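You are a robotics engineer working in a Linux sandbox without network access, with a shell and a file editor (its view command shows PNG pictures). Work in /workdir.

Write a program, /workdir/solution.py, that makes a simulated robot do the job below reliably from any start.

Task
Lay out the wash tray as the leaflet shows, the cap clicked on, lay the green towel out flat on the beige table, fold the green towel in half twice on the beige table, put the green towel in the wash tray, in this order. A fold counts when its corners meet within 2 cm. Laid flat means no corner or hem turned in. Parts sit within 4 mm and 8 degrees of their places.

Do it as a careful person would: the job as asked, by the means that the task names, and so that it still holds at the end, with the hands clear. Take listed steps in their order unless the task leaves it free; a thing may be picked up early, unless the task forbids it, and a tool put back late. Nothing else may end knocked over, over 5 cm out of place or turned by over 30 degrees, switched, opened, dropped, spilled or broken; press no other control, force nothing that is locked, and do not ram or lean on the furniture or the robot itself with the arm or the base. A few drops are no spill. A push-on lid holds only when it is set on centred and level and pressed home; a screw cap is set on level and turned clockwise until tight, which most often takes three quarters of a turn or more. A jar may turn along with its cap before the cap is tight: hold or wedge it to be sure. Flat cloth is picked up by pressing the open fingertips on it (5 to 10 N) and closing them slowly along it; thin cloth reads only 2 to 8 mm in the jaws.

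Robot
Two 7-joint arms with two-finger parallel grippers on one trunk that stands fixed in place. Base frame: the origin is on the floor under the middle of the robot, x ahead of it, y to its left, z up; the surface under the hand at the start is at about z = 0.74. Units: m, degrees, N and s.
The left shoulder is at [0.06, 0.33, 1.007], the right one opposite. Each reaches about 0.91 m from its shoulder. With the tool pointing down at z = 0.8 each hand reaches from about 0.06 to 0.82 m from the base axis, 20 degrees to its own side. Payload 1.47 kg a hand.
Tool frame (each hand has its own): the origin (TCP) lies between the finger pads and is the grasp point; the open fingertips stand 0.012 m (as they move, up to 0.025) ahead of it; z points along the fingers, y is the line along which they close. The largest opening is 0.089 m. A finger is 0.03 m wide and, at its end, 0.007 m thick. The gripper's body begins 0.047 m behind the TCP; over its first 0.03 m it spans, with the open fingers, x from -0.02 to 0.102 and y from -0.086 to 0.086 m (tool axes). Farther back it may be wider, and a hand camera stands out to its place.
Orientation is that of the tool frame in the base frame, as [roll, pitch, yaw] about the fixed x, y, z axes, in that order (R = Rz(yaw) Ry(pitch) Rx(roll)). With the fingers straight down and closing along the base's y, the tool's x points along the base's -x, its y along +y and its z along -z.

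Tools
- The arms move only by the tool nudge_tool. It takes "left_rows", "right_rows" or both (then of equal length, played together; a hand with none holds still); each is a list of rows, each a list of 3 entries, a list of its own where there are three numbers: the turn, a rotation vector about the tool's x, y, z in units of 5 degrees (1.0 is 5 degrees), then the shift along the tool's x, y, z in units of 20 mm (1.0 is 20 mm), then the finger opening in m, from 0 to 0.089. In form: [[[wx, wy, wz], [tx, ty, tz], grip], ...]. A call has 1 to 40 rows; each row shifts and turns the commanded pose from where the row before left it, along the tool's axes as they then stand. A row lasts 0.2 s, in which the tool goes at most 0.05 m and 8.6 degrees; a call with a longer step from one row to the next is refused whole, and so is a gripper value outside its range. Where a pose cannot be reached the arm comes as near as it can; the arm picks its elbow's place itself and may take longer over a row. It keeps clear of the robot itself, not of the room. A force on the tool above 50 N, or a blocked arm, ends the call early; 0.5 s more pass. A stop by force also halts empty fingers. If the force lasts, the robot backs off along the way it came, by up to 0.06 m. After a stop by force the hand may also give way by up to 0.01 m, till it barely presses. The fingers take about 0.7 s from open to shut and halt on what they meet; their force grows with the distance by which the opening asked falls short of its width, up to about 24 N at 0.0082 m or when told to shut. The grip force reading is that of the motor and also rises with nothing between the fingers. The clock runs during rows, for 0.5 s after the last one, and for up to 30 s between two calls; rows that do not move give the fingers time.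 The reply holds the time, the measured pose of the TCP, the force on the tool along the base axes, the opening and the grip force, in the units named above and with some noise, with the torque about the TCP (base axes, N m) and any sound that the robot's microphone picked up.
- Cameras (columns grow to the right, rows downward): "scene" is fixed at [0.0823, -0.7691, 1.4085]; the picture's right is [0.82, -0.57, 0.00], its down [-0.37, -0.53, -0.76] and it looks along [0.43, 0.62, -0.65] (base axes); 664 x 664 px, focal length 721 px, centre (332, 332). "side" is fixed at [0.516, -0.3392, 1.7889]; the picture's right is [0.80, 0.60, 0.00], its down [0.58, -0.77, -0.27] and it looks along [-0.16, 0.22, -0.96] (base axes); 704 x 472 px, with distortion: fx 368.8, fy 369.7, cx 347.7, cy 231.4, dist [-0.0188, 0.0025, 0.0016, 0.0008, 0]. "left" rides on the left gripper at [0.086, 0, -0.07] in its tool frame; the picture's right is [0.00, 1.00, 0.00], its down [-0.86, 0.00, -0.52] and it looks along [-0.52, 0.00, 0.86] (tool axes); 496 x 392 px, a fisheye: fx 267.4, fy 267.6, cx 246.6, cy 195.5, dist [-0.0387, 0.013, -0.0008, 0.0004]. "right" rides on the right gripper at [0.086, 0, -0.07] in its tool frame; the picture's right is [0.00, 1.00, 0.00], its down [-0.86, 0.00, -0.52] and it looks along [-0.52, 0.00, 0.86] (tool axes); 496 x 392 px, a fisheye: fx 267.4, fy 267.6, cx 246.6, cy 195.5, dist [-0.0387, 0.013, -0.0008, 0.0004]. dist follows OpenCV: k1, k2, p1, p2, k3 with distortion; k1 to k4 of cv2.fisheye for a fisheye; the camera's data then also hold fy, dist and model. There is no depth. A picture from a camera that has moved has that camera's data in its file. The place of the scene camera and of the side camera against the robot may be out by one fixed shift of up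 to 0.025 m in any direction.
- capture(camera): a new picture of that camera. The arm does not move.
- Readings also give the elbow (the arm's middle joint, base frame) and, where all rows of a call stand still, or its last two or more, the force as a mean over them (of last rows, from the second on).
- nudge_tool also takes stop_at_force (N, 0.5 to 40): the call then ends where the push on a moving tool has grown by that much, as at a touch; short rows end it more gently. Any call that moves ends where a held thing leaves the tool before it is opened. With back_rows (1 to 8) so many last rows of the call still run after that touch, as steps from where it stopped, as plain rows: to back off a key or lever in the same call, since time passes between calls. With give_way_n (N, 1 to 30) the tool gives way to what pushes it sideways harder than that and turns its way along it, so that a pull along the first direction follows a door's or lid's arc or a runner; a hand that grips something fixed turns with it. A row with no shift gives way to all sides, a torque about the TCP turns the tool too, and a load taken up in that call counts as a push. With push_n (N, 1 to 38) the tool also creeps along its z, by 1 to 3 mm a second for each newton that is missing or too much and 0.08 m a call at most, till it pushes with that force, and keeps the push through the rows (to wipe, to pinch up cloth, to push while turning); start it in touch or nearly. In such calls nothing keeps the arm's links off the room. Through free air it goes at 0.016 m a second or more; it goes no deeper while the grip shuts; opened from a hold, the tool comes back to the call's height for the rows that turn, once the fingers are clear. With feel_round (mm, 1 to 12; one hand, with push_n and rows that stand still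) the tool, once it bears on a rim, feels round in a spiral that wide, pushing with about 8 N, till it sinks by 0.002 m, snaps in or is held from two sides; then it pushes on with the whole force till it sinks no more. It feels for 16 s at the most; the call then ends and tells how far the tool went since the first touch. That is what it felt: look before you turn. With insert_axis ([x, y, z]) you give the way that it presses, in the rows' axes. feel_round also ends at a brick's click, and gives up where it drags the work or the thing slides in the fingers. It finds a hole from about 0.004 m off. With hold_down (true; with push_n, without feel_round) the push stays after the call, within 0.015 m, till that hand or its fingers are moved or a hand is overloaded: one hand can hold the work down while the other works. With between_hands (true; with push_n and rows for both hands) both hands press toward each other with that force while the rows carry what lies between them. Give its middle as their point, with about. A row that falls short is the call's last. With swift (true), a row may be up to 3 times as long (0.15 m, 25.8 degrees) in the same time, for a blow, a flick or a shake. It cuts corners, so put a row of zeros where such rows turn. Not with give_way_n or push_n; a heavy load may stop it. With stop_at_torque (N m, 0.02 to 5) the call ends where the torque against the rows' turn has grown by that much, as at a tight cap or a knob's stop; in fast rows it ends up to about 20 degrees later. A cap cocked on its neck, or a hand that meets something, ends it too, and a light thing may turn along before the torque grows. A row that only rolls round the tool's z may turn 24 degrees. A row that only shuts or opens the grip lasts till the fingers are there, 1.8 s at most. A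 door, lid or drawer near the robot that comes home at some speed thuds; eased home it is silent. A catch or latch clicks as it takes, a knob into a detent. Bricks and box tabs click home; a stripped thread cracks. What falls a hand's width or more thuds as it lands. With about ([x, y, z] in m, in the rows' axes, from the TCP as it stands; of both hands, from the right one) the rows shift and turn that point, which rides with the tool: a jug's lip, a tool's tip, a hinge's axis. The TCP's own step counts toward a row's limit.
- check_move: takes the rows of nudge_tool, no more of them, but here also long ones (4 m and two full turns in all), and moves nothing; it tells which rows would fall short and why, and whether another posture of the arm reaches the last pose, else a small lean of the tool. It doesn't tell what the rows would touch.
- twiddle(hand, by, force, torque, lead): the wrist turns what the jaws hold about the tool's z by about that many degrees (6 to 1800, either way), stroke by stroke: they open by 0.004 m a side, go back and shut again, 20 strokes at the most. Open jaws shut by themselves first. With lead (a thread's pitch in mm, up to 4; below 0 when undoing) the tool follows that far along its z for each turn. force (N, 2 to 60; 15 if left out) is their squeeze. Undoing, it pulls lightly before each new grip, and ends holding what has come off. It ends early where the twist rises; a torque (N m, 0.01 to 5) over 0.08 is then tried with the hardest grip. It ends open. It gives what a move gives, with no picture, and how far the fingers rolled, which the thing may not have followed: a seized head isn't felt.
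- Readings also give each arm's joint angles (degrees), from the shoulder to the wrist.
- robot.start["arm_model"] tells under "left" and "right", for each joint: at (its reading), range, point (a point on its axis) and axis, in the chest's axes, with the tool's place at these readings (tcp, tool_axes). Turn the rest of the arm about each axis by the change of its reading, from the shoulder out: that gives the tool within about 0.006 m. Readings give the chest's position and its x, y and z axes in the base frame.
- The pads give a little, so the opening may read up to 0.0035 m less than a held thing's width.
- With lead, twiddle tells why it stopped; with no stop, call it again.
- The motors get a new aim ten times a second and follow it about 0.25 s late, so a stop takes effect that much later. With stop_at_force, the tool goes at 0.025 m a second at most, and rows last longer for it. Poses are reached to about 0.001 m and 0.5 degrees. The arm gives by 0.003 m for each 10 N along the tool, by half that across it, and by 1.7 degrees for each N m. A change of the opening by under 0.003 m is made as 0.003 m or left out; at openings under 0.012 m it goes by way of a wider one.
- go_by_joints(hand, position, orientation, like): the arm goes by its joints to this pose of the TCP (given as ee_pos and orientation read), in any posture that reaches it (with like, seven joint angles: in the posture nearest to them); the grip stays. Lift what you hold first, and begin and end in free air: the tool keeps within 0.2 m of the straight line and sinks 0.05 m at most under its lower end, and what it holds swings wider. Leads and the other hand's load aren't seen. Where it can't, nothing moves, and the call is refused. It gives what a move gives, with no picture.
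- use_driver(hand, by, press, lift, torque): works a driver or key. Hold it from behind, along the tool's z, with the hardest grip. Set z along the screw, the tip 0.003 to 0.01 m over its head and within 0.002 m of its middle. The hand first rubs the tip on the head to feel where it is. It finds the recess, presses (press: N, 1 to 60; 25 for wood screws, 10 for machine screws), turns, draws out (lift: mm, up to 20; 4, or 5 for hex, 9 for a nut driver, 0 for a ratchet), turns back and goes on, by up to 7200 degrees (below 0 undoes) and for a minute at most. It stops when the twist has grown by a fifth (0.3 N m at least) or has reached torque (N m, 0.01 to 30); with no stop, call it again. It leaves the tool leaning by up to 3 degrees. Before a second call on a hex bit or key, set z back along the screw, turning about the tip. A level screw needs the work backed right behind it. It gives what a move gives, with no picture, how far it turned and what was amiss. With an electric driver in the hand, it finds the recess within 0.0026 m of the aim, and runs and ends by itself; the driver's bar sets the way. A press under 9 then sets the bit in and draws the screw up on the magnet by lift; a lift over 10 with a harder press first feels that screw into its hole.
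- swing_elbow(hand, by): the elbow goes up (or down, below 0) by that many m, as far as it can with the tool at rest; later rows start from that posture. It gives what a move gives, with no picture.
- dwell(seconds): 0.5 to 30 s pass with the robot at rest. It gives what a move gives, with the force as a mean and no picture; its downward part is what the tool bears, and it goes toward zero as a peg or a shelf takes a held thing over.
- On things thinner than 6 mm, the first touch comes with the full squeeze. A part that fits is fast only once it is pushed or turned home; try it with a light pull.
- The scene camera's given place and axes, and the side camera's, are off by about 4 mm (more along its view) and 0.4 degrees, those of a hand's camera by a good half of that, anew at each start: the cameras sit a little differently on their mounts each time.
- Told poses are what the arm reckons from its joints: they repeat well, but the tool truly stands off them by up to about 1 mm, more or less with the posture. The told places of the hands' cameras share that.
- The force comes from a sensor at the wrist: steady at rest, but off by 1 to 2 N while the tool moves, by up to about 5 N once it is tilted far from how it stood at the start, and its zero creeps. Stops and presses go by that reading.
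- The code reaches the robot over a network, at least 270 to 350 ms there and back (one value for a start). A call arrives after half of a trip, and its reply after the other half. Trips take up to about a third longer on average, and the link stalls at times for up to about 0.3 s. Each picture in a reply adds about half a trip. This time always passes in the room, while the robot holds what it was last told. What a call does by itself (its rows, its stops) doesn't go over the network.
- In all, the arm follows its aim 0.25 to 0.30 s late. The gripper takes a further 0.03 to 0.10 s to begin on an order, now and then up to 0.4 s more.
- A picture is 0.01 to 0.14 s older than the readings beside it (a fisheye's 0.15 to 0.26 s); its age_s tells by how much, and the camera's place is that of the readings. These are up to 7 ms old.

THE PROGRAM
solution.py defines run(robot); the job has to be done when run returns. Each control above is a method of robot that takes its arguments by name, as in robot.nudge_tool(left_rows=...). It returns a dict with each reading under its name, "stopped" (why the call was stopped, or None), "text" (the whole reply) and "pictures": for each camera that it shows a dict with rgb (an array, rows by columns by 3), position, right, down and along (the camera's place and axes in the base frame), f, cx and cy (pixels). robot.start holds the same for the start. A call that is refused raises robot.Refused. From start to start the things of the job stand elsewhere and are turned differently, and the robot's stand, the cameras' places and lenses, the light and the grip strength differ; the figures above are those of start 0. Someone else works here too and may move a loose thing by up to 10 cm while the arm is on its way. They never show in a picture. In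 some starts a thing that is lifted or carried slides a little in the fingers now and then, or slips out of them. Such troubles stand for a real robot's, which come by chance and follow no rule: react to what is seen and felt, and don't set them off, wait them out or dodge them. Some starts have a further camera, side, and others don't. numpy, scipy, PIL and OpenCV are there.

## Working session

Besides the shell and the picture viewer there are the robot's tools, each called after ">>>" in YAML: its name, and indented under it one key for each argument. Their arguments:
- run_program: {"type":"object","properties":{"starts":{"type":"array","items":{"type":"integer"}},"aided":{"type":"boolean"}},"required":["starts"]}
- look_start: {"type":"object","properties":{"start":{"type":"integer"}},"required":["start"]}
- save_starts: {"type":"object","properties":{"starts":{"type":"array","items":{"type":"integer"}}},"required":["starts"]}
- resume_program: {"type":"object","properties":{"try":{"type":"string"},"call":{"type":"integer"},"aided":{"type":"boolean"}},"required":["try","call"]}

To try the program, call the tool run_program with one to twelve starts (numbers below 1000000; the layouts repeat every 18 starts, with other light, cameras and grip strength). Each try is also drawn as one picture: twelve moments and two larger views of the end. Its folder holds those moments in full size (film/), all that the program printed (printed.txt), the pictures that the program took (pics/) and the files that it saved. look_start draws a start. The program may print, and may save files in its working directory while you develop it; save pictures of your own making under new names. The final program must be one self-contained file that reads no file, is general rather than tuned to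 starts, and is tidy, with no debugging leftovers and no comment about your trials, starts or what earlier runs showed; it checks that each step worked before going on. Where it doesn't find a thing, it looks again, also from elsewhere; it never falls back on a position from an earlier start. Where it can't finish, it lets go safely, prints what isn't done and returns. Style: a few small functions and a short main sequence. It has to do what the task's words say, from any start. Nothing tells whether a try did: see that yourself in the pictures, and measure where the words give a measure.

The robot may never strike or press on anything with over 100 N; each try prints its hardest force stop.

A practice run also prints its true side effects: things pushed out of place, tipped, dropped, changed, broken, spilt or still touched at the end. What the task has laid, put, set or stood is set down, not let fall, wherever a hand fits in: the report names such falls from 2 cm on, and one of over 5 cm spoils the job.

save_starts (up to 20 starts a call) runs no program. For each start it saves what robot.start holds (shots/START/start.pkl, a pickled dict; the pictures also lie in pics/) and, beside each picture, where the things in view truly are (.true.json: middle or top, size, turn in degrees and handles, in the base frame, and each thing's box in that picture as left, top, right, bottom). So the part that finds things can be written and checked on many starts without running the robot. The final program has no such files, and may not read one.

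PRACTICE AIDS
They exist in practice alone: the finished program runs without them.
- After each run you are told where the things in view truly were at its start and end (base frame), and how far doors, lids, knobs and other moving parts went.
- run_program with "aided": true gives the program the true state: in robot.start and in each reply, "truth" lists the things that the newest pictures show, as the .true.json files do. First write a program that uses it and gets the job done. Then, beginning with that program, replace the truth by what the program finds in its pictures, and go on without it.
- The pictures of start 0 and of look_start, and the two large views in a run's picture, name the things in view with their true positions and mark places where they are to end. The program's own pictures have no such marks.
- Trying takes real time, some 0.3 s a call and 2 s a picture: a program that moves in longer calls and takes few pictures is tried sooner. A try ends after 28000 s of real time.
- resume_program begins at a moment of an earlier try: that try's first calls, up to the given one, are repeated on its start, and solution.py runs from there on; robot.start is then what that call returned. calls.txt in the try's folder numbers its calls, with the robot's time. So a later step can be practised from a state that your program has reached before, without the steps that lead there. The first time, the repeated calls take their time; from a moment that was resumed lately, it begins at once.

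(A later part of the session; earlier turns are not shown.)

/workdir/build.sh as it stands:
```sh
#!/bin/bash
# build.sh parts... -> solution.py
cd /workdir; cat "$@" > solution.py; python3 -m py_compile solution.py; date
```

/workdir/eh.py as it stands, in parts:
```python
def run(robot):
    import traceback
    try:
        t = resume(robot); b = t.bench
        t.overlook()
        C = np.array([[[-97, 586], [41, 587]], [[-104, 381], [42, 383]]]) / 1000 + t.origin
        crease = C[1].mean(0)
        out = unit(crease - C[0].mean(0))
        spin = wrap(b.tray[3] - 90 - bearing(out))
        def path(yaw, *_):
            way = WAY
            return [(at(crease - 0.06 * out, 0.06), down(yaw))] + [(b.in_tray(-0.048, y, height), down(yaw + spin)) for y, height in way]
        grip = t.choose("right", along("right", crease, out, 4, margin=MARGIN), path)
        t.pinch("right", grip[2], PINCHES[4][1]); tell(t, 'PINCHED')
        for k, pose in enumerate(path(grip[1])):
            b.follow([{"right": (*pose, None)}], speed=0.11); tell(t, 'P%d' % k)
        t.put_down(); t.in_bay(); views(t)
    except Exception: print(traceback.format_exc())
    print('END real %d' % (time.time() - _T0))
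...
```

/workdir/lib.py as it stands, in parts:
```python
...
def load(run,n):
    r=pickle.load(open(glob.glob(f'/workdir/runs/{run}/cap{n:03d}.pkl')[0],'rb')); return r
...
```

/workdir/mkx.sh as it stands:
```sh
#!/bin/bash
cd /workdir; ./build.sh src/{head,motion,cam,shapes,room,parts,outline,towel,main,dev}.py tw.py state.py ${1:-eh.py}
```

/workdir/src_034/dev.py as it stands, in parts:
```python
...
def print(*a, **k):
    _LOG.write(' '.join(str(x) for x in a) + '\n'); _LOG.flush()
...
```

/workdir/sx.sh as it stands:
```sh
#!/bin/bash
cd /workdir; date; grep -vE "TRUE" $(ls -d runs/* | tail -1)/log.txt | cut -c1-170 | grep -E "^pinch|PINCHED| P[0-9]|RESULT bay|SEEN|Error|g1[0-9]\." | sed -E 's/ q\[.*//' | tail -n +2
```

```bash
cd /workdir; python3 - <<'E'
import pickle,glob
old={}
for f in sorted(glob.glob('runs/034_start104/cap*.pkl')):
    r=pickle.load(open(f,'rb'))
    for t in r.get('truth') or []:
        if 'funnel' in t['name'] and 'peg' not in t['name'] or 'fridge' in t['name']:
            k=(t['name'],tuple(t['centre']))
            if k not in old: old[k]=f; print(f,k,t.get('yaw'))
E
(cat eh_t.py | sed 's/; views(t)//'; echo 'PINCHES[4] = (0.081, 0.0135); WAY = ((0.27, 0.13), (0.08, 0.13), (0.02, 0.08), (-0.022, 0.046), (0.008, 0.046))') > eh.py; ./mkx.sh
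```

```text
runs/034_start104/cap003.pkl ('pink fridge bottle', (0.445, 0.26, 0.815)) 90.0
runs/034_start104/cap003.pkl ('pink fridge bottle', (0.54, 0.26, 0.815)) 90.0
runs/034_start104/cap003.pkl ('pink fridge bottle', (0.54, 0.35, 0.815)) 90.0
runs/034_start104/cap003.pkl ('small yellow funnel', (0.445, 0.35, 0.775)) 90.0
runs/034_start104/cap003.pkl ('small yellow funnel', (0.35, 0.34, 0.775)) 90.0
runs/034_start104/cap216.pkl ('pink fridge bottle', (0.443, 0.258, 0.815)) 90.0
runs/034_start104/cap216.pkl ('small yellow funnel', (0.43, 0.389, 0.775)) 82.0
runs/034_start104/cap276.pkl ('pink fridge bottle', (0.473, 0.314, 0.767)) 63.0
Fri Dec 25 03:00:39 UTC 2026
```

>>> resume_program:
  try: "026_start91"
  call: 338
  aided: true

```text
start 91: the program ran to its end; ended at 778 s after 21 calls; force stops 0; side effects: none; picture: runs/035_start91/film.png
truly, at the start (base frame, m): white soap dish middle [0.642, 0.022, 0.749], turned 74.0 degrees; pink soap middle [0.459, -0.102, 0.753], turned 81.0 degrees; orange hand scrubber middle [0.56, 0.141, 0.755], turned -57.0 degrees; yellow lotion bottle middle [0.649, 0.251, 0.793], turned 127.0 degrees; white push cap middle [0.715, 0.157, 0.751], turned 91.0 degrees; green towel middle [0.351, 0.096, 0.763], its own corners [[0.359, 0.08, 0.743], [0.294, -0.009, 0.751], [0.319, 0.169, 0.762], [0.471, 0.053, 0.743]], 25% lying open; beige table top [0.548, 0.233, 0.74], turned 90.0 degrees; wash tray top [0.351, -0.34, 0.746], turned 90.0 degrees; pink fridge bottle middle [0.445, 0.31, 0.815], turned 90.0 degrees; pink fridge bottle middle [0.54, 0.31, 0.815], turned 90.0 degrees; steel brush cup middle [0.35, 0.3, 0.77], turned -90.0 degrees; pink fridge bottle middle [0.54, 0.4, 0.815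], turned 90.0 degrees; wash tray middle [0.395, -0.34, 0.754], turned -90.0 degrees; short bottle brush middle [0.272, 0.345, 0.806], turned -90.0 degrees; small yellow funnel middle [0.445, 0.4, 0.775], turned 90.0 degrees; small yellow funnel middle [0.35, 0.39, 0.775], turned 90.0 degrees
truly, at the end (base frame, m): white soap dish middle [0.5, -0.254, 0.769], turned 90.0 degrees; pink soap middle [0.5, -0.254, 0.777], turned 90.0 degrees; orange hand scrubber middle [0.503, -0.347, 0.773], turned -90.0 degrees; yellow lotion bottle middle [0.502, -0.429, 0.801], turned -91.0 degrees; white push cap middle [0.502, -0.429, 0.853], turned 93.0 degrees; green towel middle [0.349, -0.299, 0.76], its own corners [[0.286, -0.204, 0.749], [0.286, -0.224, 0.754], [0.285, -0.205, 0.754], [0.284, -0.215, 0.771]], 25% lying open; beige table top [0.548, 0.233, 0.74], turned 90.0 degrees; wash tray top [0.351, -0.34, 0.746], turned 90.0 degrees; wash tray middle [0.396, -0.34, 0.754], turned -90.0 degrees; pink fridge bottle middle [0.445, 0.31, 0.815], turned 90.0 degrees; pink fridge bottle middle [0.54, 0.4, 0.815], turned 90.0 degrees; black funnel peg middle [0.295, 0.475, 0.795], turned -90.0 degrees; short bottle brush middle [0.272, 0.345, 0.806], turned -90.0 degrees; small yellow funnel middle [0.35, 0.39, 0.775], turned 90.0 degrees; pink fridge bottle middle [0.54, 0.31, 0.815], turned 90.0 degrees; small yellow funnel middle [0.445, 0.4, 0.775], turned 90.0 degrees
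```

```bash
cd /workdir; ./sx.sh
```

```text
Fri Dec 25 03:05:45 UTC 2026
  #8 755.6 (22.7) nudge {'push_n': 7} r [0.367, 0.1091, 0.7737] F[-0.9, -2.8, 7.7] g18.5/26
  #9 756.9 (9.3) nudge  r [0.3669, 0.1154, 0.7743] F[-0.6, -2.5, 6.4] g18.5/25
pinch right 0.08600000000000001 0.0185 25.2 0.0343
   PINCHED [[-95, 575, 3], [-91, 566, 8], [-92, 586, 7], [-89, 575, 26]] top 58 {'r': [-28, 454, 34]}
  #10 758.3 (12.6) nudge  r [0.3639, 0.1029, 0.7966] F[-1.0, -0.5, 0.1] g17.5/23
   P0 [[-96, 554, 3], [-92, 545, 8], [-93, 565, 7], [-90, 555, 26]] top 81 {'r': [-31, 442, 57]}
  #11 761.0 (19.0) nudge  r [0.3444, -0.0687, 0.8706] F[-1.0, 0.2, -0.2] g17.5/24
   P1 [[-111, 328, 3], [-107, 319, 8], [-108, 341, 3], [-107, 338, 17]] top 155 {'r': [-51, 270, 131]}
  #12 763.7 (19.1) nudge  r [0.3477, -0.259, 0.8695] F[-0.7, 0.1, -0.1] g17.5/24
   P2 [[-103, 185, 3], [-104, 161, 25], [-105, 176, 14], [-105, 178, 37]] top 154 {'r': [-47, 80, 130]}
  #13 765.4 (11.6) nudge  r [0.3475, -0.3187, 0.82] F[-1.0, 0.0, -0.2] g17.5/23
   P3 [[-112, 135, 24], [-110, 112, 15], [-112, 131, 29], [-113, 125, 33]] top 104 {'r': [-48, 20, 80]}
  #14 766.9 (10.0) nudge  r [0.347, -0.3614, 0.7875] F[-0.4, 1.3, 3.4] g17.5/23
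   P4 [[-111, 119, 9], [-110, 87, 14], [-111, 107, 15], [-111, 95, 32]] top 72 {'r': [-48, -23, 47]}
  #15 768.1 (10.1) nudge  r [0.3481, -0.3323, 0.7858] F[-0.7, -2.8, 6.4] g17.1/23
   P5 [[-109, 135, 9], [-110, 112, 14], [-110, 131, 15], [-111, 121, 31]] top 70 {'r': [-47, 7, 46]}
  #16 769.4 (10.1) nudge  r [0.348, -0.332, 0.7858] F[-0.45, -2.59, 6.18] g17.1/23
RESULT bay real 175 [[-109, 135], [-109, 115], [-110, 134], [-111, 124]] z [9, 14, 14, 31] d01,12,23,30,02,13 [20, 19, 19, 24, 5, 19] 49 0.25
   SEEN area 0.25 crease 0.35 [([-122, -56], 86, 5), ([24, -52], 85, 6), ([25, 136], 89, 5), ([-115, 135], 95, 6)]
```

```bash
cd /workdir; ls runs/034_start104/cap*.pkl | sed 's/.*cap//' | tr '\n' ' '; awk '/#18[0-9] /,/#216 /' runs/034_start104/log.txt | cut -c1-230 | sed -E 's/ q\[[^]]*\]//g' | tail -50; python3 - <<'E'
import pickle,glob
for f in sorted(glob.glob('runs/034_start104/cap*.pkl'))[-22:]:
    r=pickle.load(open(f,'rb'))
    print(f[-7:-4],list(r['pictures']),[(t['name'][:8],t['centre']) for t in r.get('truth') or [] if 'funnel' in t['name'] and 'peg' not in t['name'] or 'fridge' in t['name']])
E
```

```text
003.pkl 005.pkl 007.pkl 009.pkl 011.pkl 013.pkl 016.pkl 020.pkl 024.pkl 028.pkl 030.pkl 034.pkl 036.pkl 038.pkl 043.pkl 045.pkl 053.pkl 057.pkl 061.pkl 063.pkl 068.pkl 070.pkl 078.pkl 082.pkl 087.pkl 089.pkl 102.pkl 104.pkl 109.pkl 111.pkl 120.pkl 124.pkl 128.pkl 130.pkl 135.pkl 137.pkl 145.pkl 149.pkl 154.pkl 156.pkl 169.pkl 171.pkl 176.pkl 178.pkl 187.pkl 197.pkl 216.pkl 239.pkl 260.pkl 276.pkl 277.pkl 288.pkl 304.pkl 316.pkl 317.pkl   #191 385.6 (7.9) nudge {'stop_at_force': 5} l [0.2929, 0.1074, 0.7681] F[-0.7, 0.5, 2.6] g39.2/0 STOP
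     TRUE towel [[0.311, 0.0, 0.743], [0.271, -0.085, 0.749], [0.283, 0.142, 0.743], [0.417, -0.016, 0.75]] 0.808 0.25 
  #192 388.5 (10.5) nudge {'push_n': 7} l [0.2931, 0.1067, 0.7685] F[-0.68, -0.05, 7.2] g9.5/2 
     TRUE towel [[0.311, 0.0, 0.743], [0.271, -0.085, 0.749], [0.299, 0.133, 0.742], [0.411, -0.012, 0.746]] 0.808 0.23 
  #193 390.0 (4.9) nudge  l [0.2922, 0.1074, 0.769] F[0.2, -1.0, 2.1] g5.3/16 
     TRUE towel [[0.311, 0.0, 0.743], [0.271, -0.085, 0.749], [0.302, 0.133, 0.743], [0.41, -0.012, 0.746]] 0.807 0.23 
pinch left 0.04 0.0053 16.4 0.029000000000000026
  #194 398.3 (33.4) nudge  l [0.3296, 0.1708, 0.9392] F[-0.1, -0.3, -0.9] g5.3/16 
     TRUE towel [[0.34, -0.181, 0.745], [0.276, -0.045, 0.743], [0.328, 0.197, 0.913], [0.377, 0.131, 0.743]] 0.925 0.35 
  #195 403.2 (16.2) go_by  r [0.3603, -0.1648, 1.0097] F[-0.1, -0.2, 0.0] g88.8/0 
     TRUE towel [[0.34, -0.181, 0.745], [0.276, -0.045, 0.743], [0.328, 0.196, 0.913], [0.377, 0.131, 0.743]] 0.925 0.35 
  #196 404.5 (4.8) nudge  r [0.3595, -0.1646, 0.9901] F[-0.2, -0.4, 0.0] g88.8/0 
  #197 capture right real 653 took 2.6
   TRAIL [[-56, 209, 5], [-120, 345, 3], [-68, 586, 173], [-19, 521, 3]] top 185 {'l': [-66, 560, 199], 'r': [-36, 225, 250]}
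tail [-0.055   0.2105] 85.00364778372318 -118.93933501350448 -1 0.349635645210829
  #198 406.4 (4.5) nudge  r [0.3598, -0.1645, 1.0101] F[0.0, -0.4, 0.3] g88.8/0 
  #199 408.8 (8.1) go_by  r [0.3557, -0.152, 1.0092] F[-0.2, -0.2, -0.2] g88.8/0 
  #200 410.7 (6.5) nudge  r [0.3563, -0.1524, 0.8014] F[0.0, -0.3, -0.1] g52.4/0 
  #201 413.4 (8.8) nudge {'stop_at_force': 5} r [0.3567, -0.1518, 0.7662] F[0.2, 0.0, 2.0] g52.4/0 STOP
     TRUE towel [[0.34, -0.179, 0.745], [0.276, -0.045, 0.743], [0.328, 0.196, 0.913], [0.377, 0.131, 0.743]] 0.925 0.35 
  #202 416.8 (11.8) nudge {'push_n': 7} r [0.3575, -0.1513, 0.7679] F[-0.39, -0.33, 7.54] g9.5/2 
     TRUE towel [[0.34, -0.175, 0.764], [0.281, -0.05, 0.743], [0.328, 0.196, 0.913], [0.377, 0.131, 0.743]] 0.925 0.33 
  #203 423.0 (22.0) nudge  r [0.3565, -0.1522, 0.7684] F[0.4, 0.2, 2.7] g6.4/7 
     TRUE towel [[0.34, -0.176, 0.765], [0.282, -0.051, 0.743], [0.328, 0.196, 0.913], [0.377, 0.131, 0.743]] 0.925 0.33 
pinch weak 0.0064 6.9
  #204 424.0 (3.7) nudge  r [0.3567, -0.1521, 0.7686] F[0.07, -0.23, 3.34] g12.0/0 
     TRUE towel [[0.339, -0.177, 0.764], [0.282, -0.05, 0.743], [0.328, 0.196, 0.913], [0.377, 0.131, 0.743]] 0.925 0.33 
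  #205 429.9 (22.7) nudge  r [0.3562, -0.1524, 0.7683] F[-0.52, -0.38, 3.5] g5.9/9 
     TRUE towel [[0.339, -0.177, 0.764], [0.282, -0.051, 0.743], [0.328, 0.196, 0.913], [0.377, 0.131, 0.743]] 0.925 0.33 
pinch right 0.052 0.0059 8.7 0.028299999999999992
  #206 433.8 (17.8) nudge  l [0.5349, 0.1476, 1.0598] F[-0.2, -0.3, -0.9] g5.3/17 r [0.5354, -0.1762, 1.059] F[-0.2, -0.4, -0.3] g4.8/23 
     TRUE towel [[0.533, -0.207, 1.055], [0.521, -0.121, 0.817], [0.534, 0.179, 1.04], [0.544, 0.092, 0.815]] 1.055 0.21 
  #207 437.5 (13.7) nudge {'stop_at_force': 2.5} l [0.5349, 0.214, 1.0598] F[-0.3, -2.3, -0.7] g5.3/16 r [0.5353, -0.2441, 1.0588] F[-0.3, 1.9, -0.2] g4.8/22 
     TRUE towel [[0.533, -0.275, 1.054], [0.516, -0.097, 0.852], [0.533, 0.245, 1.04], [0.541, 0.069, 0.867]] 1.054 0.15 
  #208 438.9 (3.9) dwell {'seconds': 0.5} 
     TRUE towel [[0.533, -0.275, 1.054], [0.522, -0.097, 0.851], [0.534, 0.245, 1.039], [0.547, 0.068, 0.867]] 1.054 0.15 
span 0.45800079694253804
lay -1 0.45300079694253803 0.06
  #209 441.6 (11.3) nudge  l [0.6495, 0.2141, 0.9517] F[0.2, -1.1, -0.7] g5.3/16 r [0.6501, -0.2295, 0.9518] F[-0.4, 0.5, -0.4] g4.8/23 
     TRUE towel [[0.649, -0.26, 0.947], [0.631, -0.094, 0.743], [0.653, 0.245, 0.932], [0.654, 0.079, 0.75]] 0.947 0.14 
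  #210 445.1 (17.9) nudge  l [0.3319, 0.1785, 0.7743] F[1.5, 0.6, 6.0] g5.3/16 r [0.3315, -0.1933, 0.7726] F[0.4, -0.7, 2.0] g4.8/22 
     TRUE towel [[0.329, -0.224, 0.768], [0.54, -0.102, 0.743], [0.331, 0.21, 0.753], [0.541, 0.092, 0.75]] 0.768 0.53 
  #211 449.1 (17.4) nudge  l [0.3317, 0.1779, 0.7756] F[-0.29, -0.08, 0.26] g40.0/0 r [0.3309, -0.1931, 0.7711] F[-0.4, -0.44, 1.09] g52.1/0 
     TRUE towel [[0.334, -0.226, 0.753], [0.54, -0.102, 0.743], [0.338, 0.211, 0.743], [0.546, 0.089, 0.75]] 0.767 0.55 
  #212 451.3 (5.0) nudge  l [0.334, 0.1789, 1.0066] F[-0.4, -0.1, -0.3] g40.0/0 r [0.3312, -0.194, 1.0096] F[-0.4, -0.4, -0.2] g52.1/0 
     TRUE towel [[0.317, -0.227, 0.754], [0.541, -0.101, 0.743], [0.33, 0.219, 0.747], [0.546, 0.089, 0.75]] 0.767 0.57 
  #213 454.5 (3.5) go_by  l [0.3606, 0.4005, 1.0996] F[-0.3, -0.2, -0.6] g40.0/0 
  #214 457.9 (4.7) go_by  r [0.3599, -0.0143, 1.0795] F[-0.4, -0.4, 0.0] g52.1/0 
  #215 459.0 (1.3) nudge  r [0.3597, -0.0147, 1.0804] F[-0.3, -0.4, 0.0] g88.8/0 
  #216 capture right real 840 took 2.0
130 ['right'] [('pink fri', [0.54, 0.26, 0.815]), ('pink fri', [0.445, 0.26, 0.815]), ('pink fri', [0.54, 0.35, 0.815]), ('small ye', [0.445, 0.35, 0.775]), ('small ye', [0.35, 0.34, 0.775])]
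135 ['right'] [('pink fri', [0.54, 0.26, 0.815]), ('pink fri', [0.445, 0.26, 0.815]), ('pink fri', [0.54, 0.35, 0.815]), ('small ye', [0.445, 0.35, 0.775]), ('small ye', [0.35, 0.34, 0.775])]
137 ['right'] [('pink fri', [0.445, 0.26, 0.815]), ('pink fri', [0.54, 0.35, 0.815]), ('small ye', [0.35, 0.34, 0.775])]
145 ['right'] [('pink fri', [0.445, 0.26, 0.815]), ('pink fri', [0.54, 0.35, 0.815]), ('small ye', [0.35, 0.34, 0.775])]
149 ['right'] [('pink fri', [0.445, 0.26, 0.815]), ('pink fri', [0.54, 0.35, 0.815]), ('small ye', [0.35, 0.34, 0.775])]
154 ['left'] [('pink fri', [0.54, 0.26, 0.815]), ('pink fri', [0.54, 0.35, 0.815]), ('pink fri', [0.445, 0.26, 0.815]), ('small ye', [0.445, 0.35, 0.775])]
156 ['left'] [('pink fri', [0.54, 0.26, 0.815]), ('pink fri', [0.54, 0.35, 0.815]), ('pink fri', [0.445, 0.26, 0.815]), ('small ye', [0.445, 0.35, 0.775])]
169 ['right'] [('pink fri', [0.445, 0.26, 0.815]), ('pink fri', [0.54, 0.35, 0.815]), ('small ye', [0.35, 0.34, 0.775])]
171 ['right'] [('pink fri', [0.445, 0.26, 0.815]), ('pink fri', [0.54, 0.35, 0.815]), ('small ye', [0.35, 0.34, 0.775])]
176 ['right'] [('pink fri', [0.445, 0.26, 0.815]), ('pink fri', [0.54, 0.35, 0.815]), ('small ye', [0.35, 0.34, 0.775])]
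178 ['right'] [('pink fri', [0.445, 0.26, 0.815]), ('pink fri', [0.54, 0.35, 0.815]), ('small ye', [0.35, 0.34, 0.775])]
187 ['right'] [('pink fri', [0.445, 0.26, 0.815]), ('pink fri', [0.54, 0.35, 0.815]), ('small ye', [0.35, 0.34, 0.775]), ('small ye', [0.445, 0.35, 0.775])]
197 ['right'] [('pink fri', [0.445, 0.26, 0.815]), ('small ye', [0.35, 0.34, 0.775]), ('pink fri', [0.54, 0.26, 0.815]), ('small ye', [0.445, 0.35, 0.775]), ('pink fri', [0.54, 0.35, 0.815])]
216 ['right'] [('pink fri', [0.443, 0.258, 0.815]), ('pink fri', [0.54, 0.35, 0.815]), ('small ye', [0.35, 0.34, 0.775]), ('small ye', [0.43, 0.389, 0.775])]
239 ['right'] [('pink fri', [0.443, 0.258, 0.815]), ('pink fri', [0.54, 0.35, 0.815]), ('small ye', [0.35, 0.34, 0.775]), ('small ye', [0.43, 0.389, 0.775])]
260 ['right'] [('pink fri', [0.443, 0.258, 0.815]), ('pink fri', [0.54, 0.35, 0.815]), ('small ye', [0.35, 0.34, 0.775]), ('small ye', [0.43, 0.389, 0.775])]
276 ['left'] [('pink fri', [0.443, 0.258, 0.815]), ('pink fri', [0.473, 0.314, 0.767]), ('small ye', [0.35, 0.34, 0.775]), ('pink fri', [0.54, 0.35, 0.815]), ('small ye', [0.43, 0.389, 0.775])]
277 ['right'] [('pink fri', [0.443, 0.258, 0.815]), ('pink fri', [0.473, 0.314, 0.767]), ('small ye', [0.35, 0.34, 0.775]), ('pink fri', [0.54, 0.35, 0.815]), ('small ye', [0.43, 0.389, 0.775])]
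288 ['right'] [('pink fri', [0.443, 0.258, 0.815]), ('pink fri', [0.54, 0.35, 0.815]), ('small ye', [0.35, 0.34, 0.775]), ('small ye', [0.43, 0.389, 0.775])]
304 ['right'] [('pink fri', [0.443, 0.258, 0.815]), ('pink fri', [0.54, 0.35, 0.815]), ('small ye', [0.35, 0.34, 0.775]), ('small ye', [0.43, 0.389, 0.775])]
316 ['right'] [('pink fri', [0.443, 0.258, 0.815]), ('pink fri', [0.54, 0.35, 0.815]), ('small ye', [0.35, 0.34, 0.775]), ('small ye', [0.43, 0.389, 0.775])]
317 ['scene'] [('pink fri', [0.443, 0.258, 0.815]), ('pink fri', [0.54, 0.35, 0.815]), ('small ye', [0.35, 0.34, 0.775]), ('small ye', [0.43, 0.389, 0.775])]
```

View /workdir/runs/034_start104/film.png

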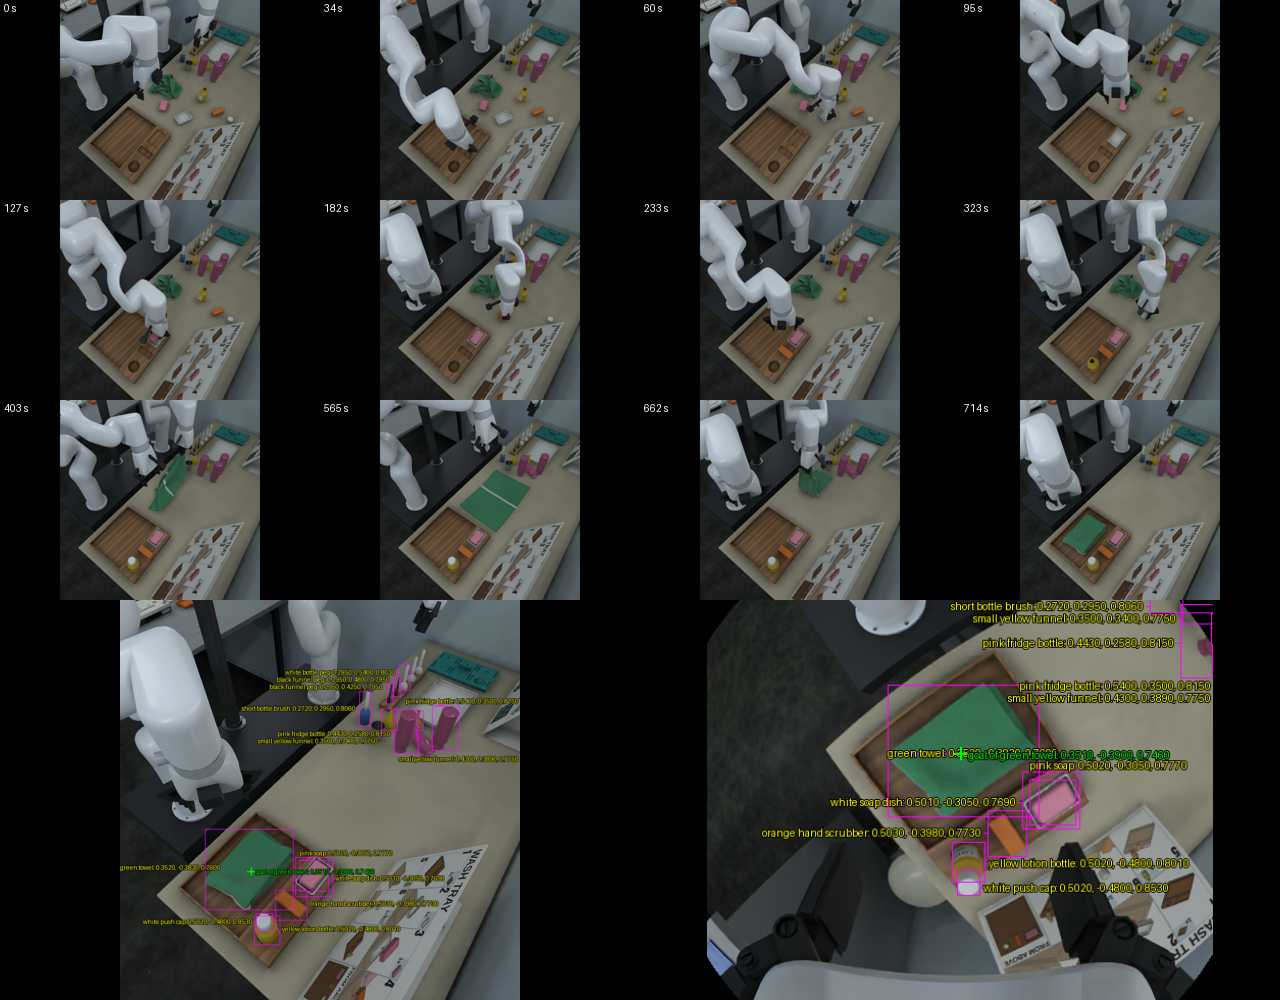

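```bash
cd /workdir; cat > t29.py <<'E'
import pickle,glob,sys,re,numpy as np
own=('green towel','white soap dish','pink soap','orange hand scrubber','yellow lotion bottle','white push cap','beige table')
for d in sorted(glob.glob('runs/0*')):
    if d.split('/')[1][:3]<sys.argv[1] or not glob.glob(d+'/cap*.pkl'): continue
    st=pickle.load(open(d+'/start.pkl','rb')); first={}; said=set()
    for f in sorted(glob.glob(d+'/cap*.pkl')):
        r=pickle.load(open(f,'rb')); n=int(f[-7:-4])
        for t in r.get('truth') or []:
            if t['name'] in own or 'centre' not in t or 'top' in t: continue
            c=np.array(t['centre']); L=first.setdefault(t['name'],[])
            dd=[np.linalg.norm(c-p) for p in L]
            if n<30 and (not dd or min(dd)>.02): L.append(c)
            elif dd and min(dd)>.0045 and (t['name'],tuple((c*100).round())) not in said and (min(dd)<.05 or abs(c[2]-L[0][2])>.005):
                said.add((t['name'],tuple((c*100).round()))); print(d[5:],n,t['name'],t['centre'],'moved %.0f'%(min(dd)*1000))
E
time python3 t29.py 018
```

```text
018_start1 115 wash tray [0.402, -0.339, 0.754] moved 7
018_start1 390 steel brush cup [0.349, 0.306, 0.77] moved 6
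018_start1 402 wash tray [0.406, -0.34, 0.754] moved 11
018_start10 138 wash tray [0.45, -0.441, 0.754] moved 5
018_start7 464 wash tray [0.505, -0.235, 0.754] moved 11
019_start26 383 short bottle brush [0.325, 0.431, 0.764] moved 96
022_start33 368 steel brush cup [0.35, 0.311, 0.77] moved 11
024_start55 356 steel brush cup [0.349, 0.309, 0.77] moved 9
025_start72 398 wash tray [0.4, -0.385, 0.754] moved 7
025_start74 404 wash tray [0.402, -0.386, 0.754] moved 8
025_start82 375 wash tray [0.449, -0.434, 0.754] moved 7
025_start82 400 wash tray [0.455, -0.43, 0.754] moved 14
025_start83 380 wash tray [0.5, -0.386, 0.754] moved 6
025_start83 405 wash tray [0.5, -0.384, 0.754] moved 8
026_start94 478 steel brush cup [0.444, 0.203, 0.77] moved 7
034_start104 216 small yellow funnel [0.43, 0.389, 0.775] moved 42
034_start104 276 pink fridge bottle [0.473, 0.314, 0.767] moved 77
034_start96 331 steel brush cup [0.35, 0.308, 0.77] moved 8
real	0m14.231s
user	0m1.579s
sys	0m2.400s
```

```bash
cd /workdir; cat runs/019_start26/printed.txt | head -5; ls runs/019_start26/cap*.pkl | sed 's/.*cap//;s/.pkl//' | tail -22 | tr '\n' ' '; python3 - <<'E'
import pickle,glob
for f in sorted(glob.glob('runs/019_start26/cap*.pkl'))[-16:]:
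    r=pickle.load(open(f,'rb'))
    print(f[-7:-4],list(r['pictures']),[(t['name'][:8],t['centre']) for t in r.get('truth') or [] if 'brush' in t['name']])
E
awk '/#35[0-9] /,/#383 /' runs/019_start26/log.txt | grep -v TRUE | cut -c1-190 | sed -E 's/ q\[[^]]*\]//g' | tail -42; grep "^tray" runs/019_start26/log.txt
```

```text
213 215 226 237 247 258 268 280 290 300 310 321 347 357 383 393 403 413 423 433 443 454 268 ['right'] [('short bo', [0.322, 0.345, 0.806]), ('steel br', [0.4, 0.3, 0.77])]
280 ['right'] [('steel br', [0.4, 0.3, 0.77]), ('short bo', [0.322, 0.345, 0.806])]
290 ['right'] [('short bo', [0.322, 0.345, 0.806]), ('steel br', [0.4, 0.3, 0.77])]
300 ['right'] [('steel br', [0.4, 0.3, 0.77]), ('short bo', [0.322, 0.345, 0.806])]
310 ['right'] [('short bo', [0.322, 0.345, 0.806]), ('steel br', [0.4, 0.3, 0.77])]
321 ['right'] [('steel br', [0.4, 0.3, 0.77]), ('short bo', [0.322, 0.345, 0.806])]
347 ['right'] [('short bo', [0.322, 0.346, 0.806]), ('steel br', [0.4, 0.3, 0.77])]
357 ['right'] [('steel br', [0.4, 0.3, 0.77]), ('short bo', [0.322, 0.346, 0.806])]
383 ['right'] [('short bo', [0.325, 0.431, 0.764]), ('steel br', [0.4, 0.3, 0.77])]
393 ['right'] [('steel br', [0.4, 0.3, 0.77]), ('short bo', [0.325, 0.431, 0.764])]
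403 ['right'] [('short bo', [0.325, 0.431, 0.764]), ('steel br', [0.4, 0.3, 0.77])]
413 ['right'] [('steel br', [0.4, 0.3, 0.77]), ('short bo', [0.325, 0.431, 0.764])]
423 ['right'] [('short bo', [0.325, 0.431, 0.764]), ('steel br', [0.4, 0.3, 0.77])]
433 ['right'] [('steel br', [0.4, 0.3, 0.77]), ('short bo', [0.325, 0.431, 0.764])]
443 ['right'] [('short bo', [0.325, 0.431, 0.764]), ('steel br', [0.4, 0.3, 0.77])]
454 ['right'] [('steel br', [0.4, 0.3, 0.77]), ('short bo', [0.325, 0.431, 0.764])]
  #350 847.3 (6.6) nudge  l [0.5016, 0.0467, 0.7994] F[0.6, 0.1, 0.2] g38.8/0 
  #351 849.9 (8.9) nudge {'stop_at_force': 5} l [0.5027, 0.0472, 0.7691] F[0.5, 0.0, 2.5] g39.2/0 STOP
  #352 853.2 (15.0) nudge {'push_n': 7} l [0.5033, 0.0462, 0.7688] F[0.22, 0.12, 6.69] g9.6/6 
  #353 859.3 (27.7) nudge  l [0.5028, 0.0466, 0.7689] F[1.1, -0.4, 3.7] g7.6/13 
pinch left 0.04 0.0076 13.2 0.028900000000000037
  #354 868.2 (44.1) nudge  l [0.3547, 0.2293, 0.9895] F[0.4, -0.1, -0.4] g6.8/11 
  #355 873.3 (24.7) go_by  r [0.3844, -0.1154, 1.0101] F[0.5, -0.8, -1.4] g88.4/0 
  #356 874.5 (5.1) nudge  r [0.3842, -0.1148, 0.9899] F[0.6, -0.5, -1.2] g88.4/0 
  #357 capture right real 1896 took 2.5
tail (array([0.0158, 0.4008]), np.float64(55.2065462029306), np.float64(-48.30542573431798), -1, np.float64(0.2014505649380125))
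  #358 876.2 (5.3) nudge  r [0.3842, -0.1148, 1.0107] F[0.7, -0.3, -0.8] g88.4/0 
   REFUSED go_by_joints it found no way there; nothing moved
  #359 877.6 (4.2) nudge  l [0.3549, 0.2293, 1.0107] F[0.3, -0.1, -0.3] g6.8/11 
  #360 881.2 (12.9) go_by  l [0.3602, 0.4001, 1.0997] F[0.3, 0.1, -0.5] g6.4/10 
  #361 884.9 (12.6) go_by  r [0.45, 0.0784, 1.0101] F[-0.1, -0.6, 0.0] g88.4/0 
  #362 886.9 (7.1) nudge  r [0.4498, 0.0788, 0.7999] F[0.1, -0.3, -0.1] g39.6/0 
  #363 889.7 (12.9) nudge {'stop_at_force': 5} r [0.4499, 0.0793, 0.7644] F[0.2, -0.2, 1.0] g39.6/0 STOP
  #364 891.9 (9.0) nudge {'push_n': 7} r [0.4494, 0.0796, 0.7654] F[-1.69, -1.83, 7.63] g8.8/2 
  #365 893.7 (8.2) nudge  r [0.4495, 0.0794, 0.7646] F[0.2, -0.2, 2.7] g0.0/22 
pinch right 0.04 0.0 22.4 0.024599999999999955
  #366 895.3 (8.6) nudge  r [0.4432, 0.0857, 0.7999] F[0.2, -0.2, 0.2] g52.4/0 
  #367 898.2 (13.9) nudge {'stop_at_force': 5} r [0.4432, 0.0867, 0.7629] F[0.6, -0.4, 1.2] g52.4/0 STOP
  #368 901.2 (14.0) nudge {'push_n': 7} r [0.4435, 0.0874, 0.7653] F[-0.98, -1.64, 7.7] g7.6/0 
  #369 903.2 (8.5) nudge  r [0.4418, 0.0863, 0.7644] F[-1.7, -0.8, 3.4] g0.0/23 
pinch right 0.052 0.0 22.7 0.024399999999999977
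  #370 904.9 (7.5) nudge  r [0.4375, 0.0943, 0.7996] F[-0.1, -0.2, 0.0] g68.0/0 
  #371 907.9 (16.0) nudge {'stop_at_force': 5} r [0.4367, 0.095, 0.7601] F[0.0, -0.6, 2.6] g65.2/0 STOP
  #372 911.6 (19.5) nudge {'push_n': 7} r [0.4359, 0.0949, 0.7654] F[-1.13, -1.72, 8.37] g8.4/0 
  #373 912.9 (7.0) nudge  r [0.4353, 0.0944, 0.7646] F[-0.1, -0.3, 0.1] g0.0/22 
pinch right 0.068 0.0 22.5 0.024599999999999955
  #374 914.4 (7.4) nudge  r [0.4362, 0.0951, 0.7648] F[0.07, -0.32, 0.44] g40.0/0 
  #375 916.4 (10.1) nudge  r [0.4359, 0.0937, 1.0103] F[-0.2, -0.1, 0.1] g40.0/0 
  #376 919.2 (12.5) go_by  r [0.3601, -0.4, 1.1005] F[-0.6, -0.3, 1.5] g40.0/0 
  #377 923.3 (16.6) nudge  l [0.4545, 0.1339, 0.7914] F[-0.3, 0.5, 2.8] g6.4/10 
  #378 926.2 (13.0) nudge  l [0.454, 0.1354, 0.7907] F[0.38, 0.43, 1.23] g39.6/0 
  #379 928.3 (7.1) nudge  l [0.4541, 0.1329, 1.0095] F[-0.1, 0.5, -0.5] g39.6/0 
  #380 930.9 (3.4) go_by  l [0.3603, 0.3996, 1.1003] F[0.2, 0.5, 0.4] g39.6/0 
  #381 936.2 (5.6) go_by  r [0.3846, 0.0347, 1.0808] F[0.3, -0.5, -1.4] g40.0/0 
  #382 937.9 (2.5) nudge  r [0.3844, 0.035, 1.0793] F[0.8, -0.3, -1.0] g88.8/0 
  #383 capture right real 2144 took 1.6
tray [ 0.4458 -0.339   0.      0.0317] [ 2.894   1.608   1.03   -1.565   0.6079 -0.7052]
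tray [ 0.4462 -0.3394  0.      0.0482] 1.0
tray [ 0.4465 -0.3396  0.      0.1391] 0.9919354838709677
tray [ 0.4489 -0.3395  0.      0.1872] 0.9016393442622951
tray [ 0.4493 -0.3391  0.      0.3161] 0.859375
```

```bash
cd /workdir; cat > t30.py <<'E'
import re,sys,glob,ast,numpy as np
for d in sorted(glob.glob('runs/0*')):
    if d.split('/')[1][:3] not in sys.argv[1:]: continue
    L=[l for l in open(d+'/log.txt') if 'TRUE' not in l and not l.startswith('  #')]
    for i,l in enumerate(L):
        if l.startswith('stow (') :
            seen=[k for k in L[:i] if 'SEEN' in k][-1]
            tips=sorted([(int(a),int(b)) for a,b in re.findall(r'\(\[(-?\d+), (-?\d+)\]',seen)],key=lambda p:p[1]); left=sorted(tips[-2:]); right=tips[:2]
            P=[k for k in L[i:i+6] if 'PINCHED' in k]; R=[k for k in L[i:i+9] if k.startswith('RESULT bay')]
            if not P or not R: continue
            hand=ast.literal_eval(re.search(r'(\{.*\})',P[0])[1])['r']
            m=re.match(r'RESULT \w+ real \d+ (\[\[.*?\]\]) z (\[.*?\])',R[0]); C=np.c_[ast.literal_eval(m[1]),ast.literal_eval(m[2])]; C=C[np.argsort(C[:,2])]
            S=L[L.index(R[0])+1]; bt=sorted(sorted([(int(a),int(b)) for a,b in re.findall(r'\(\[(-?\d+), (-?\d+)\]',S)],key=lambda p:p[1])[-2:])
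            out=np.mean(left,0)-np.mean(right,0); ln=np.linalg.norm(out); out/=ln
            Ln=(np.array(left[0])-hand[:2])@out; Lf=(np.array(left[1])-hand[:2])@out
            print(d[5:],'len %.0f near %.0f far %.0f'%(ln,Ln,Lf),'bay y',C[:,1].tolist(),'z',C[:,2].tolist(),'x',C[0,0],'seen',bt,'| max123 - near %.0f'%(C[1:,1].max()-Ln),'-mean %.0f'%(C[1:,1].max()-(Ln+Lf)/2), 'farseen-far %.0f'%(bt[1][1]-Lf))
E
python3 t30.py 026 034
(cat eh_t.py | sed 's/; views(t)//'; echo 'PINCHES[4] = (0.081, 0.0135); WAY = ((0.27, 0.13), (0.08, 0.13), (0.02, 0.08), (-0.020, 0.047), (0.018, 0.047))') > eh.py; ./mkx.sh
```

```text
026_start84 len 212 near 142 far 138 bay y [109, 110, 115, 102] z [9, 17, 21, 31] x -116 seen [(-117, 116), (22, 107)] | max123 - near -27 -mean -25 farseen-far -31
026_start85 len 201 near 133 far 122 bay y [106, 102, 106, 94] z [9, 15, 21, 32] x -117 seen [(-113, 105), (18, 109)] | max123 - near -27 -mean -22 farseen-far -13
026_start86 len 208 near 137 far 138 bay y [107, 102, 82, 102] z [11, 16, 21, 22] x -121 seen [(-126, 102), (14, 111)] | max123 - near -35 -mean -36 farseen-far -27
026_start87 len 210 near 136 far 139 bay y [107, 106, 110, 99] z [10, 16, 22, 33] x -115 seen [(-109, 109), (23, 104)] | max123 - near -26 -mean -28 farseen-far -35
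026_start88 len 205 near 135 far 129 bay y [102, 106, 107, 96] z [9, 15, 26, 35] x -112 seen [(-125, 108), (22, 108)] | max123 - near -28 -mean -25 farseen-far -21
026_start89 len 215 near 139 far 143 bay y [102, 101, 110, 95] z [9, 15, 19, 29] x -125 seen [(-120, 112), (17, 110)] | max123 - near -29 -mean -31 farseen-far -33
026_start90 len 210 near 140 far 139 bay y [111, 111, 115, 101] z [9, 19, 24, 32] x -106 seen [(-116, 117), (23, 109)] | max123 - near -25 -mean -25 farseen-far -30
026_start91 len 207 near 134 far 135 bay y [112, 81, 100, 94] z [9, 15, 15, 31] x -113 seen [(-117, 108), (22, 105)] | max123 - near -34 -mean -35 farseen-far -30
026_start92 len 206 near 134 far 137 bay y [110, 110, 115, 98] z [9, 14, 24, 33] x -106 seen [(-110, 117), (24, 110)] | max123 - near -19 -mean -20 farseen-far -27
026_start92 len 211 near 141 far 139 bay y [106, 107, 113, 98] z [9, 15, 23, 27] x -115 seen [(-118, 116), (22, 106)] | max123 - near -28 -mean -27 farseen-far -33
026_start93 len 199 near 125 far 131 bay y [109, 107, 110, 100] z [9, 16, 21, 30] x -114 seen [(-116, 109), (24, 109)] | max123 - near -15 -mean -18 farseen-far -22
026_start94 len 206 near 131 far 136 bay y [108, 104, 109, 98] z [9, 16, 20, 31] x -121 seen [(-122, 107), (18, 107)] | max123 - near -22 -mean -25 farseen-far -29
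026_start94 len 204 near 129 far 134 bay y [109, 108, 114, 100] z [9, 19, 20, 34] x -117 seen [(-114, 110), (21, 104)] | max123 - near -15 -mean -18 farseen-far -30
026_start95 len 204 near 132 far 131 bay y [105, 103, 108, 95] z [9, 19, 21, 28] x -113 seen [(-116, 99), (21, 107)] | max123 - near -24 -mean -24 farseen-far -24
034_start100 len 210 near 145 far 145 bay y [110, 107, 115, 100] z [9, 16, 23, 30] x -113 seen [(-120, 118), (19, 109)] | max123 - near -30 -mean -30 farseen-far -36
034_start101 len 204 near 142 far 134 bay y [113, 110, 114, 99] z [9, 16, 22, 33] x -114 seen [(-132, 114), (12, 114)] | max123 - near -28 -mean -24 farseen-far -20
034_start102 len 212 near 146 far 143 bay y [103, 105, 111, 96] z [9, 15, 24, 34] x -116 seen [(-113, 113), (24, 109)] | max123 - near -35 -mean -34 farseen-far -34
034_start103 len 211 near 145 far 142 bay y [102, 102, 115, 101] z [9, 15, 22, 34] x -106 seen [(-108, 117), (30, 107)] | max123 - near -30 -mean -29 farseen-far -35
034_start104 len 208 near 138 far 144 bay y [91, 92, 110, 96] z [9, 14, 18, 27] x -113 seen [(-108, 109), (20, 108)] | max123 - near -28 -mean -31 farseen-far -36
034_start105 len 206 near 147 far 132 bay y [109, 101, 108, 96] z [9, 19, 31, 33] x -114 seen [(-125, 110), (20, 107)] | max123 - near -39 -mean -32 farseen-far -25
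034_start106 len 211 near 144 far 145 bay y [112, 110, 114, 102] z [9, 19, 24, 32] x -110 seen [(-111, 115), (29, 109)] | max123 - near -30 -mean -31 farseen-far -36
034_start107 len 215 near 149 far 146 bay y [107, 109, 115, 98] z [9, 14, 22, 31] x -120 seen [(-126, 116), (11, 116)] | max123 - near -34 -mean -33 farseen-far -30
034_start96 len 215 near 150 far 146 bay y [136, 115, 119, 105] z [9, 15, 21, 33] x -111 seen [(-110, 136), (24, 120)] | max123 - near -31 -mean -29 farseen-far -26
034_start97 len 202 near 136 far 134 bay y [108, 109, 115, 100] z [9, 15, 25, 32] x -116 seen [(-111, 115), (20, 108)] | max123 - near -21 -mean -20 farseen-far -26
034_start98 len 207 near 140 far 138 bay y [98, 95, 111, 98] z [9, 15, 18, 32] x -113 seen [(-118, 100), (22, 110)] | max123 - near -29 -mean -28 farseen-far -28
034_start99 len 205 near 139 far 139 bay y [116, 114, 112, 101] z [9, 12, 26, 30] x -99 seen [(-114, 117), (27, 104)] | max123 - near -25 -mean -25 farseen-far -35
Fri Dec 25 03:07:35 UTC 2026
```

>>> resume_program:
  try: "026_start91"
  call: 338
  aided: true

```text
start 91: the program ran to its end; ended at 779 s after 21 calls; force stops 0; side effects: none; picture: runs/036_start91/film.png
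truly, at the start (base frame, m): white soap dish middle [0.642, 0.022, 0.749], turned 74.0 degrees; pink soap middle [0.459, -0.102, 0.753], turned 81.0 degrees; orange hand scrubber middle [0.56, 0.141, 0.755], turned -57.0 degrees; yellow lotion bottle middle [0.649, 0.251, 0.793], turned 127.0 degrees; white push cap middle [0.715, 0.157, 0.751], turned 91.0 degrees; green towel middle [0.351, 0.096, 0.763], its own corners [[0.359, 0.08, 0.743], [0.294, -0.009, 0.751], [0.319, 0.169, 0.762], [0.471, 0.053, 0.743]], 25% lying open; beige table top [0.548, 0.233, 0.74], turned 90.0 degrees; wash tray top [0.351, -0.34, 0.746], turned 90.0 degrees; pink fridge bottle middle [0.445, 0.31, 0.815], turned 90.0 degrees; pink fridge bottle middle [0.54, 0.31, 0.815], turned 90.0 degrees; steel brush cup middle [0.35, 0.3, 0.77], turned -90.0 degrees; pink fridge bottle middle [0.54, 0.4, 0.815], turned 90.0 degrees; wash tray middle [0.395, -0.34, 0.754], turned -90.0 degrees; short bottle brush middle [0.272, 0.345, 0.806], turned -90.0 degrees; small yellow funnel middle [0.445, 0.4, 0.775], turned 90.0 degrees; small yellow funnel middle [0.35, 0.39, 0.775], turned 90.0 degrees
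truly, at the end (base frame, m): white soap dish middle [0.5, -0.254, 0.769], turned 90.0 degrees; pink soap middle [0.5, -0.254, 0.777], turned 90.0 degrees; orange hand scrubber middle [0.503, -0.347, 0.773], turned -90.0 degrees; yellow lotion bottle middle [0.502, -0.429, 0.801], turned -91.0 degrees; white push cap middle [0.502, -0.429, 0.853], turned 93.0 degrees; green towel middle [0.351, -0.294, 0.76], its own corners [[0.291, -0.204, 0.749], [0.29, -0.218, 0.757], [0.29, -0.204, 0.755], [0.286, -0.209, 0.775]], 24% lying open; beige table top [0.548, 0.233, 0.74], turned 90.0 degrees; wash tray top [0.351, -0.34, 0.746], turned 90.0 degrees; wash tray middle [0.396, -0.34, 0.754], turned -90.0 degrees; pink fridge bottle middle [0.445, 0.31, 0.815], turned 90.0 degrees; pink fridge bottle middle [0.54, 0.4, 0.815], turned 90.0 degrees; black funnel peg middle [0.295, 0.475, 0.795], turned -90.0 degrees; short bottle brush middle [0.272, 0.345, 0.806], turned -90.0 degrees; small yellow funnel middle [0.35, 0.39, 0.775], turned 90.0 degrees; pink fridge bottle middle [0.54, 0.31, 0.815], turned 90.0 degrees; small yellow funnel middle [0.445, 0.4, 0.775], turned 90.0 degrees
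```

```bash
cd /workdir; ./sx.sh | tail -8; python3 - <<'E'
from PIL import Image
import glob
W=Image.new('RGB',(2*992,784))
for r,run in enumerate(('035','036')):
    f=sorted(glob.glob(f'runs/{run}_start91/pics/*_right.png'))[-1]; W.paste(Image.open(f).crop((130,10,410,231)).resize((992,784),Image.BICUBIC),(r*992,0))
W.resize((1400,553)).save('v/a.png')
E
```

```text
   P3 [[-107, 135, 24], [-106, 112, 16], [-108, 132, 30], [-110, 125, 33]] top 105 {'r': [-48, 20, 81]}
  #14 767.8 (13.8) nudge  r [0.3474, -0.3598, 0.7876] F[-0.9, 1.3, 2.9] g17.8/20
   P4 [[-107, 121, 9], [-106, 90, 14], [-107, 109, 15], [-109, 97, 32]] top 73 {'r': [-48, -21, 48]}
  #15 769.1 (13.4) nudge  r [0.3479, -0.3213, 0.7876] F[-0.7, -2.0, 4.2] g17.8/19
   P5 [[-104, 135, 9], [-105, 120, 15], [-105, 135, 15], [-109, 130, 31]] top 73 {'r': [-47, 18, 48]}
  #16 770.4 (11.5) nudge  r [0.3477, -0.3212, 0.7875] F[-0.48, -2.03, 4.26] g17.8/19
RESULT bay real 175 [[-104, 135], [-105, 121], [-105, 135], [-109, 130]] z [9, 17, 15, 35] d01,12,23,30,02,13 [16, 14, 21, 26, 6, 20] 48 0.24
   SEEN area 0.25 crease 0.32 [([-120, -49], 87, 5), ([19, -44], 86, 7), ([32, 138], 86, 5), ([-113, 138], 92, 3)]
```

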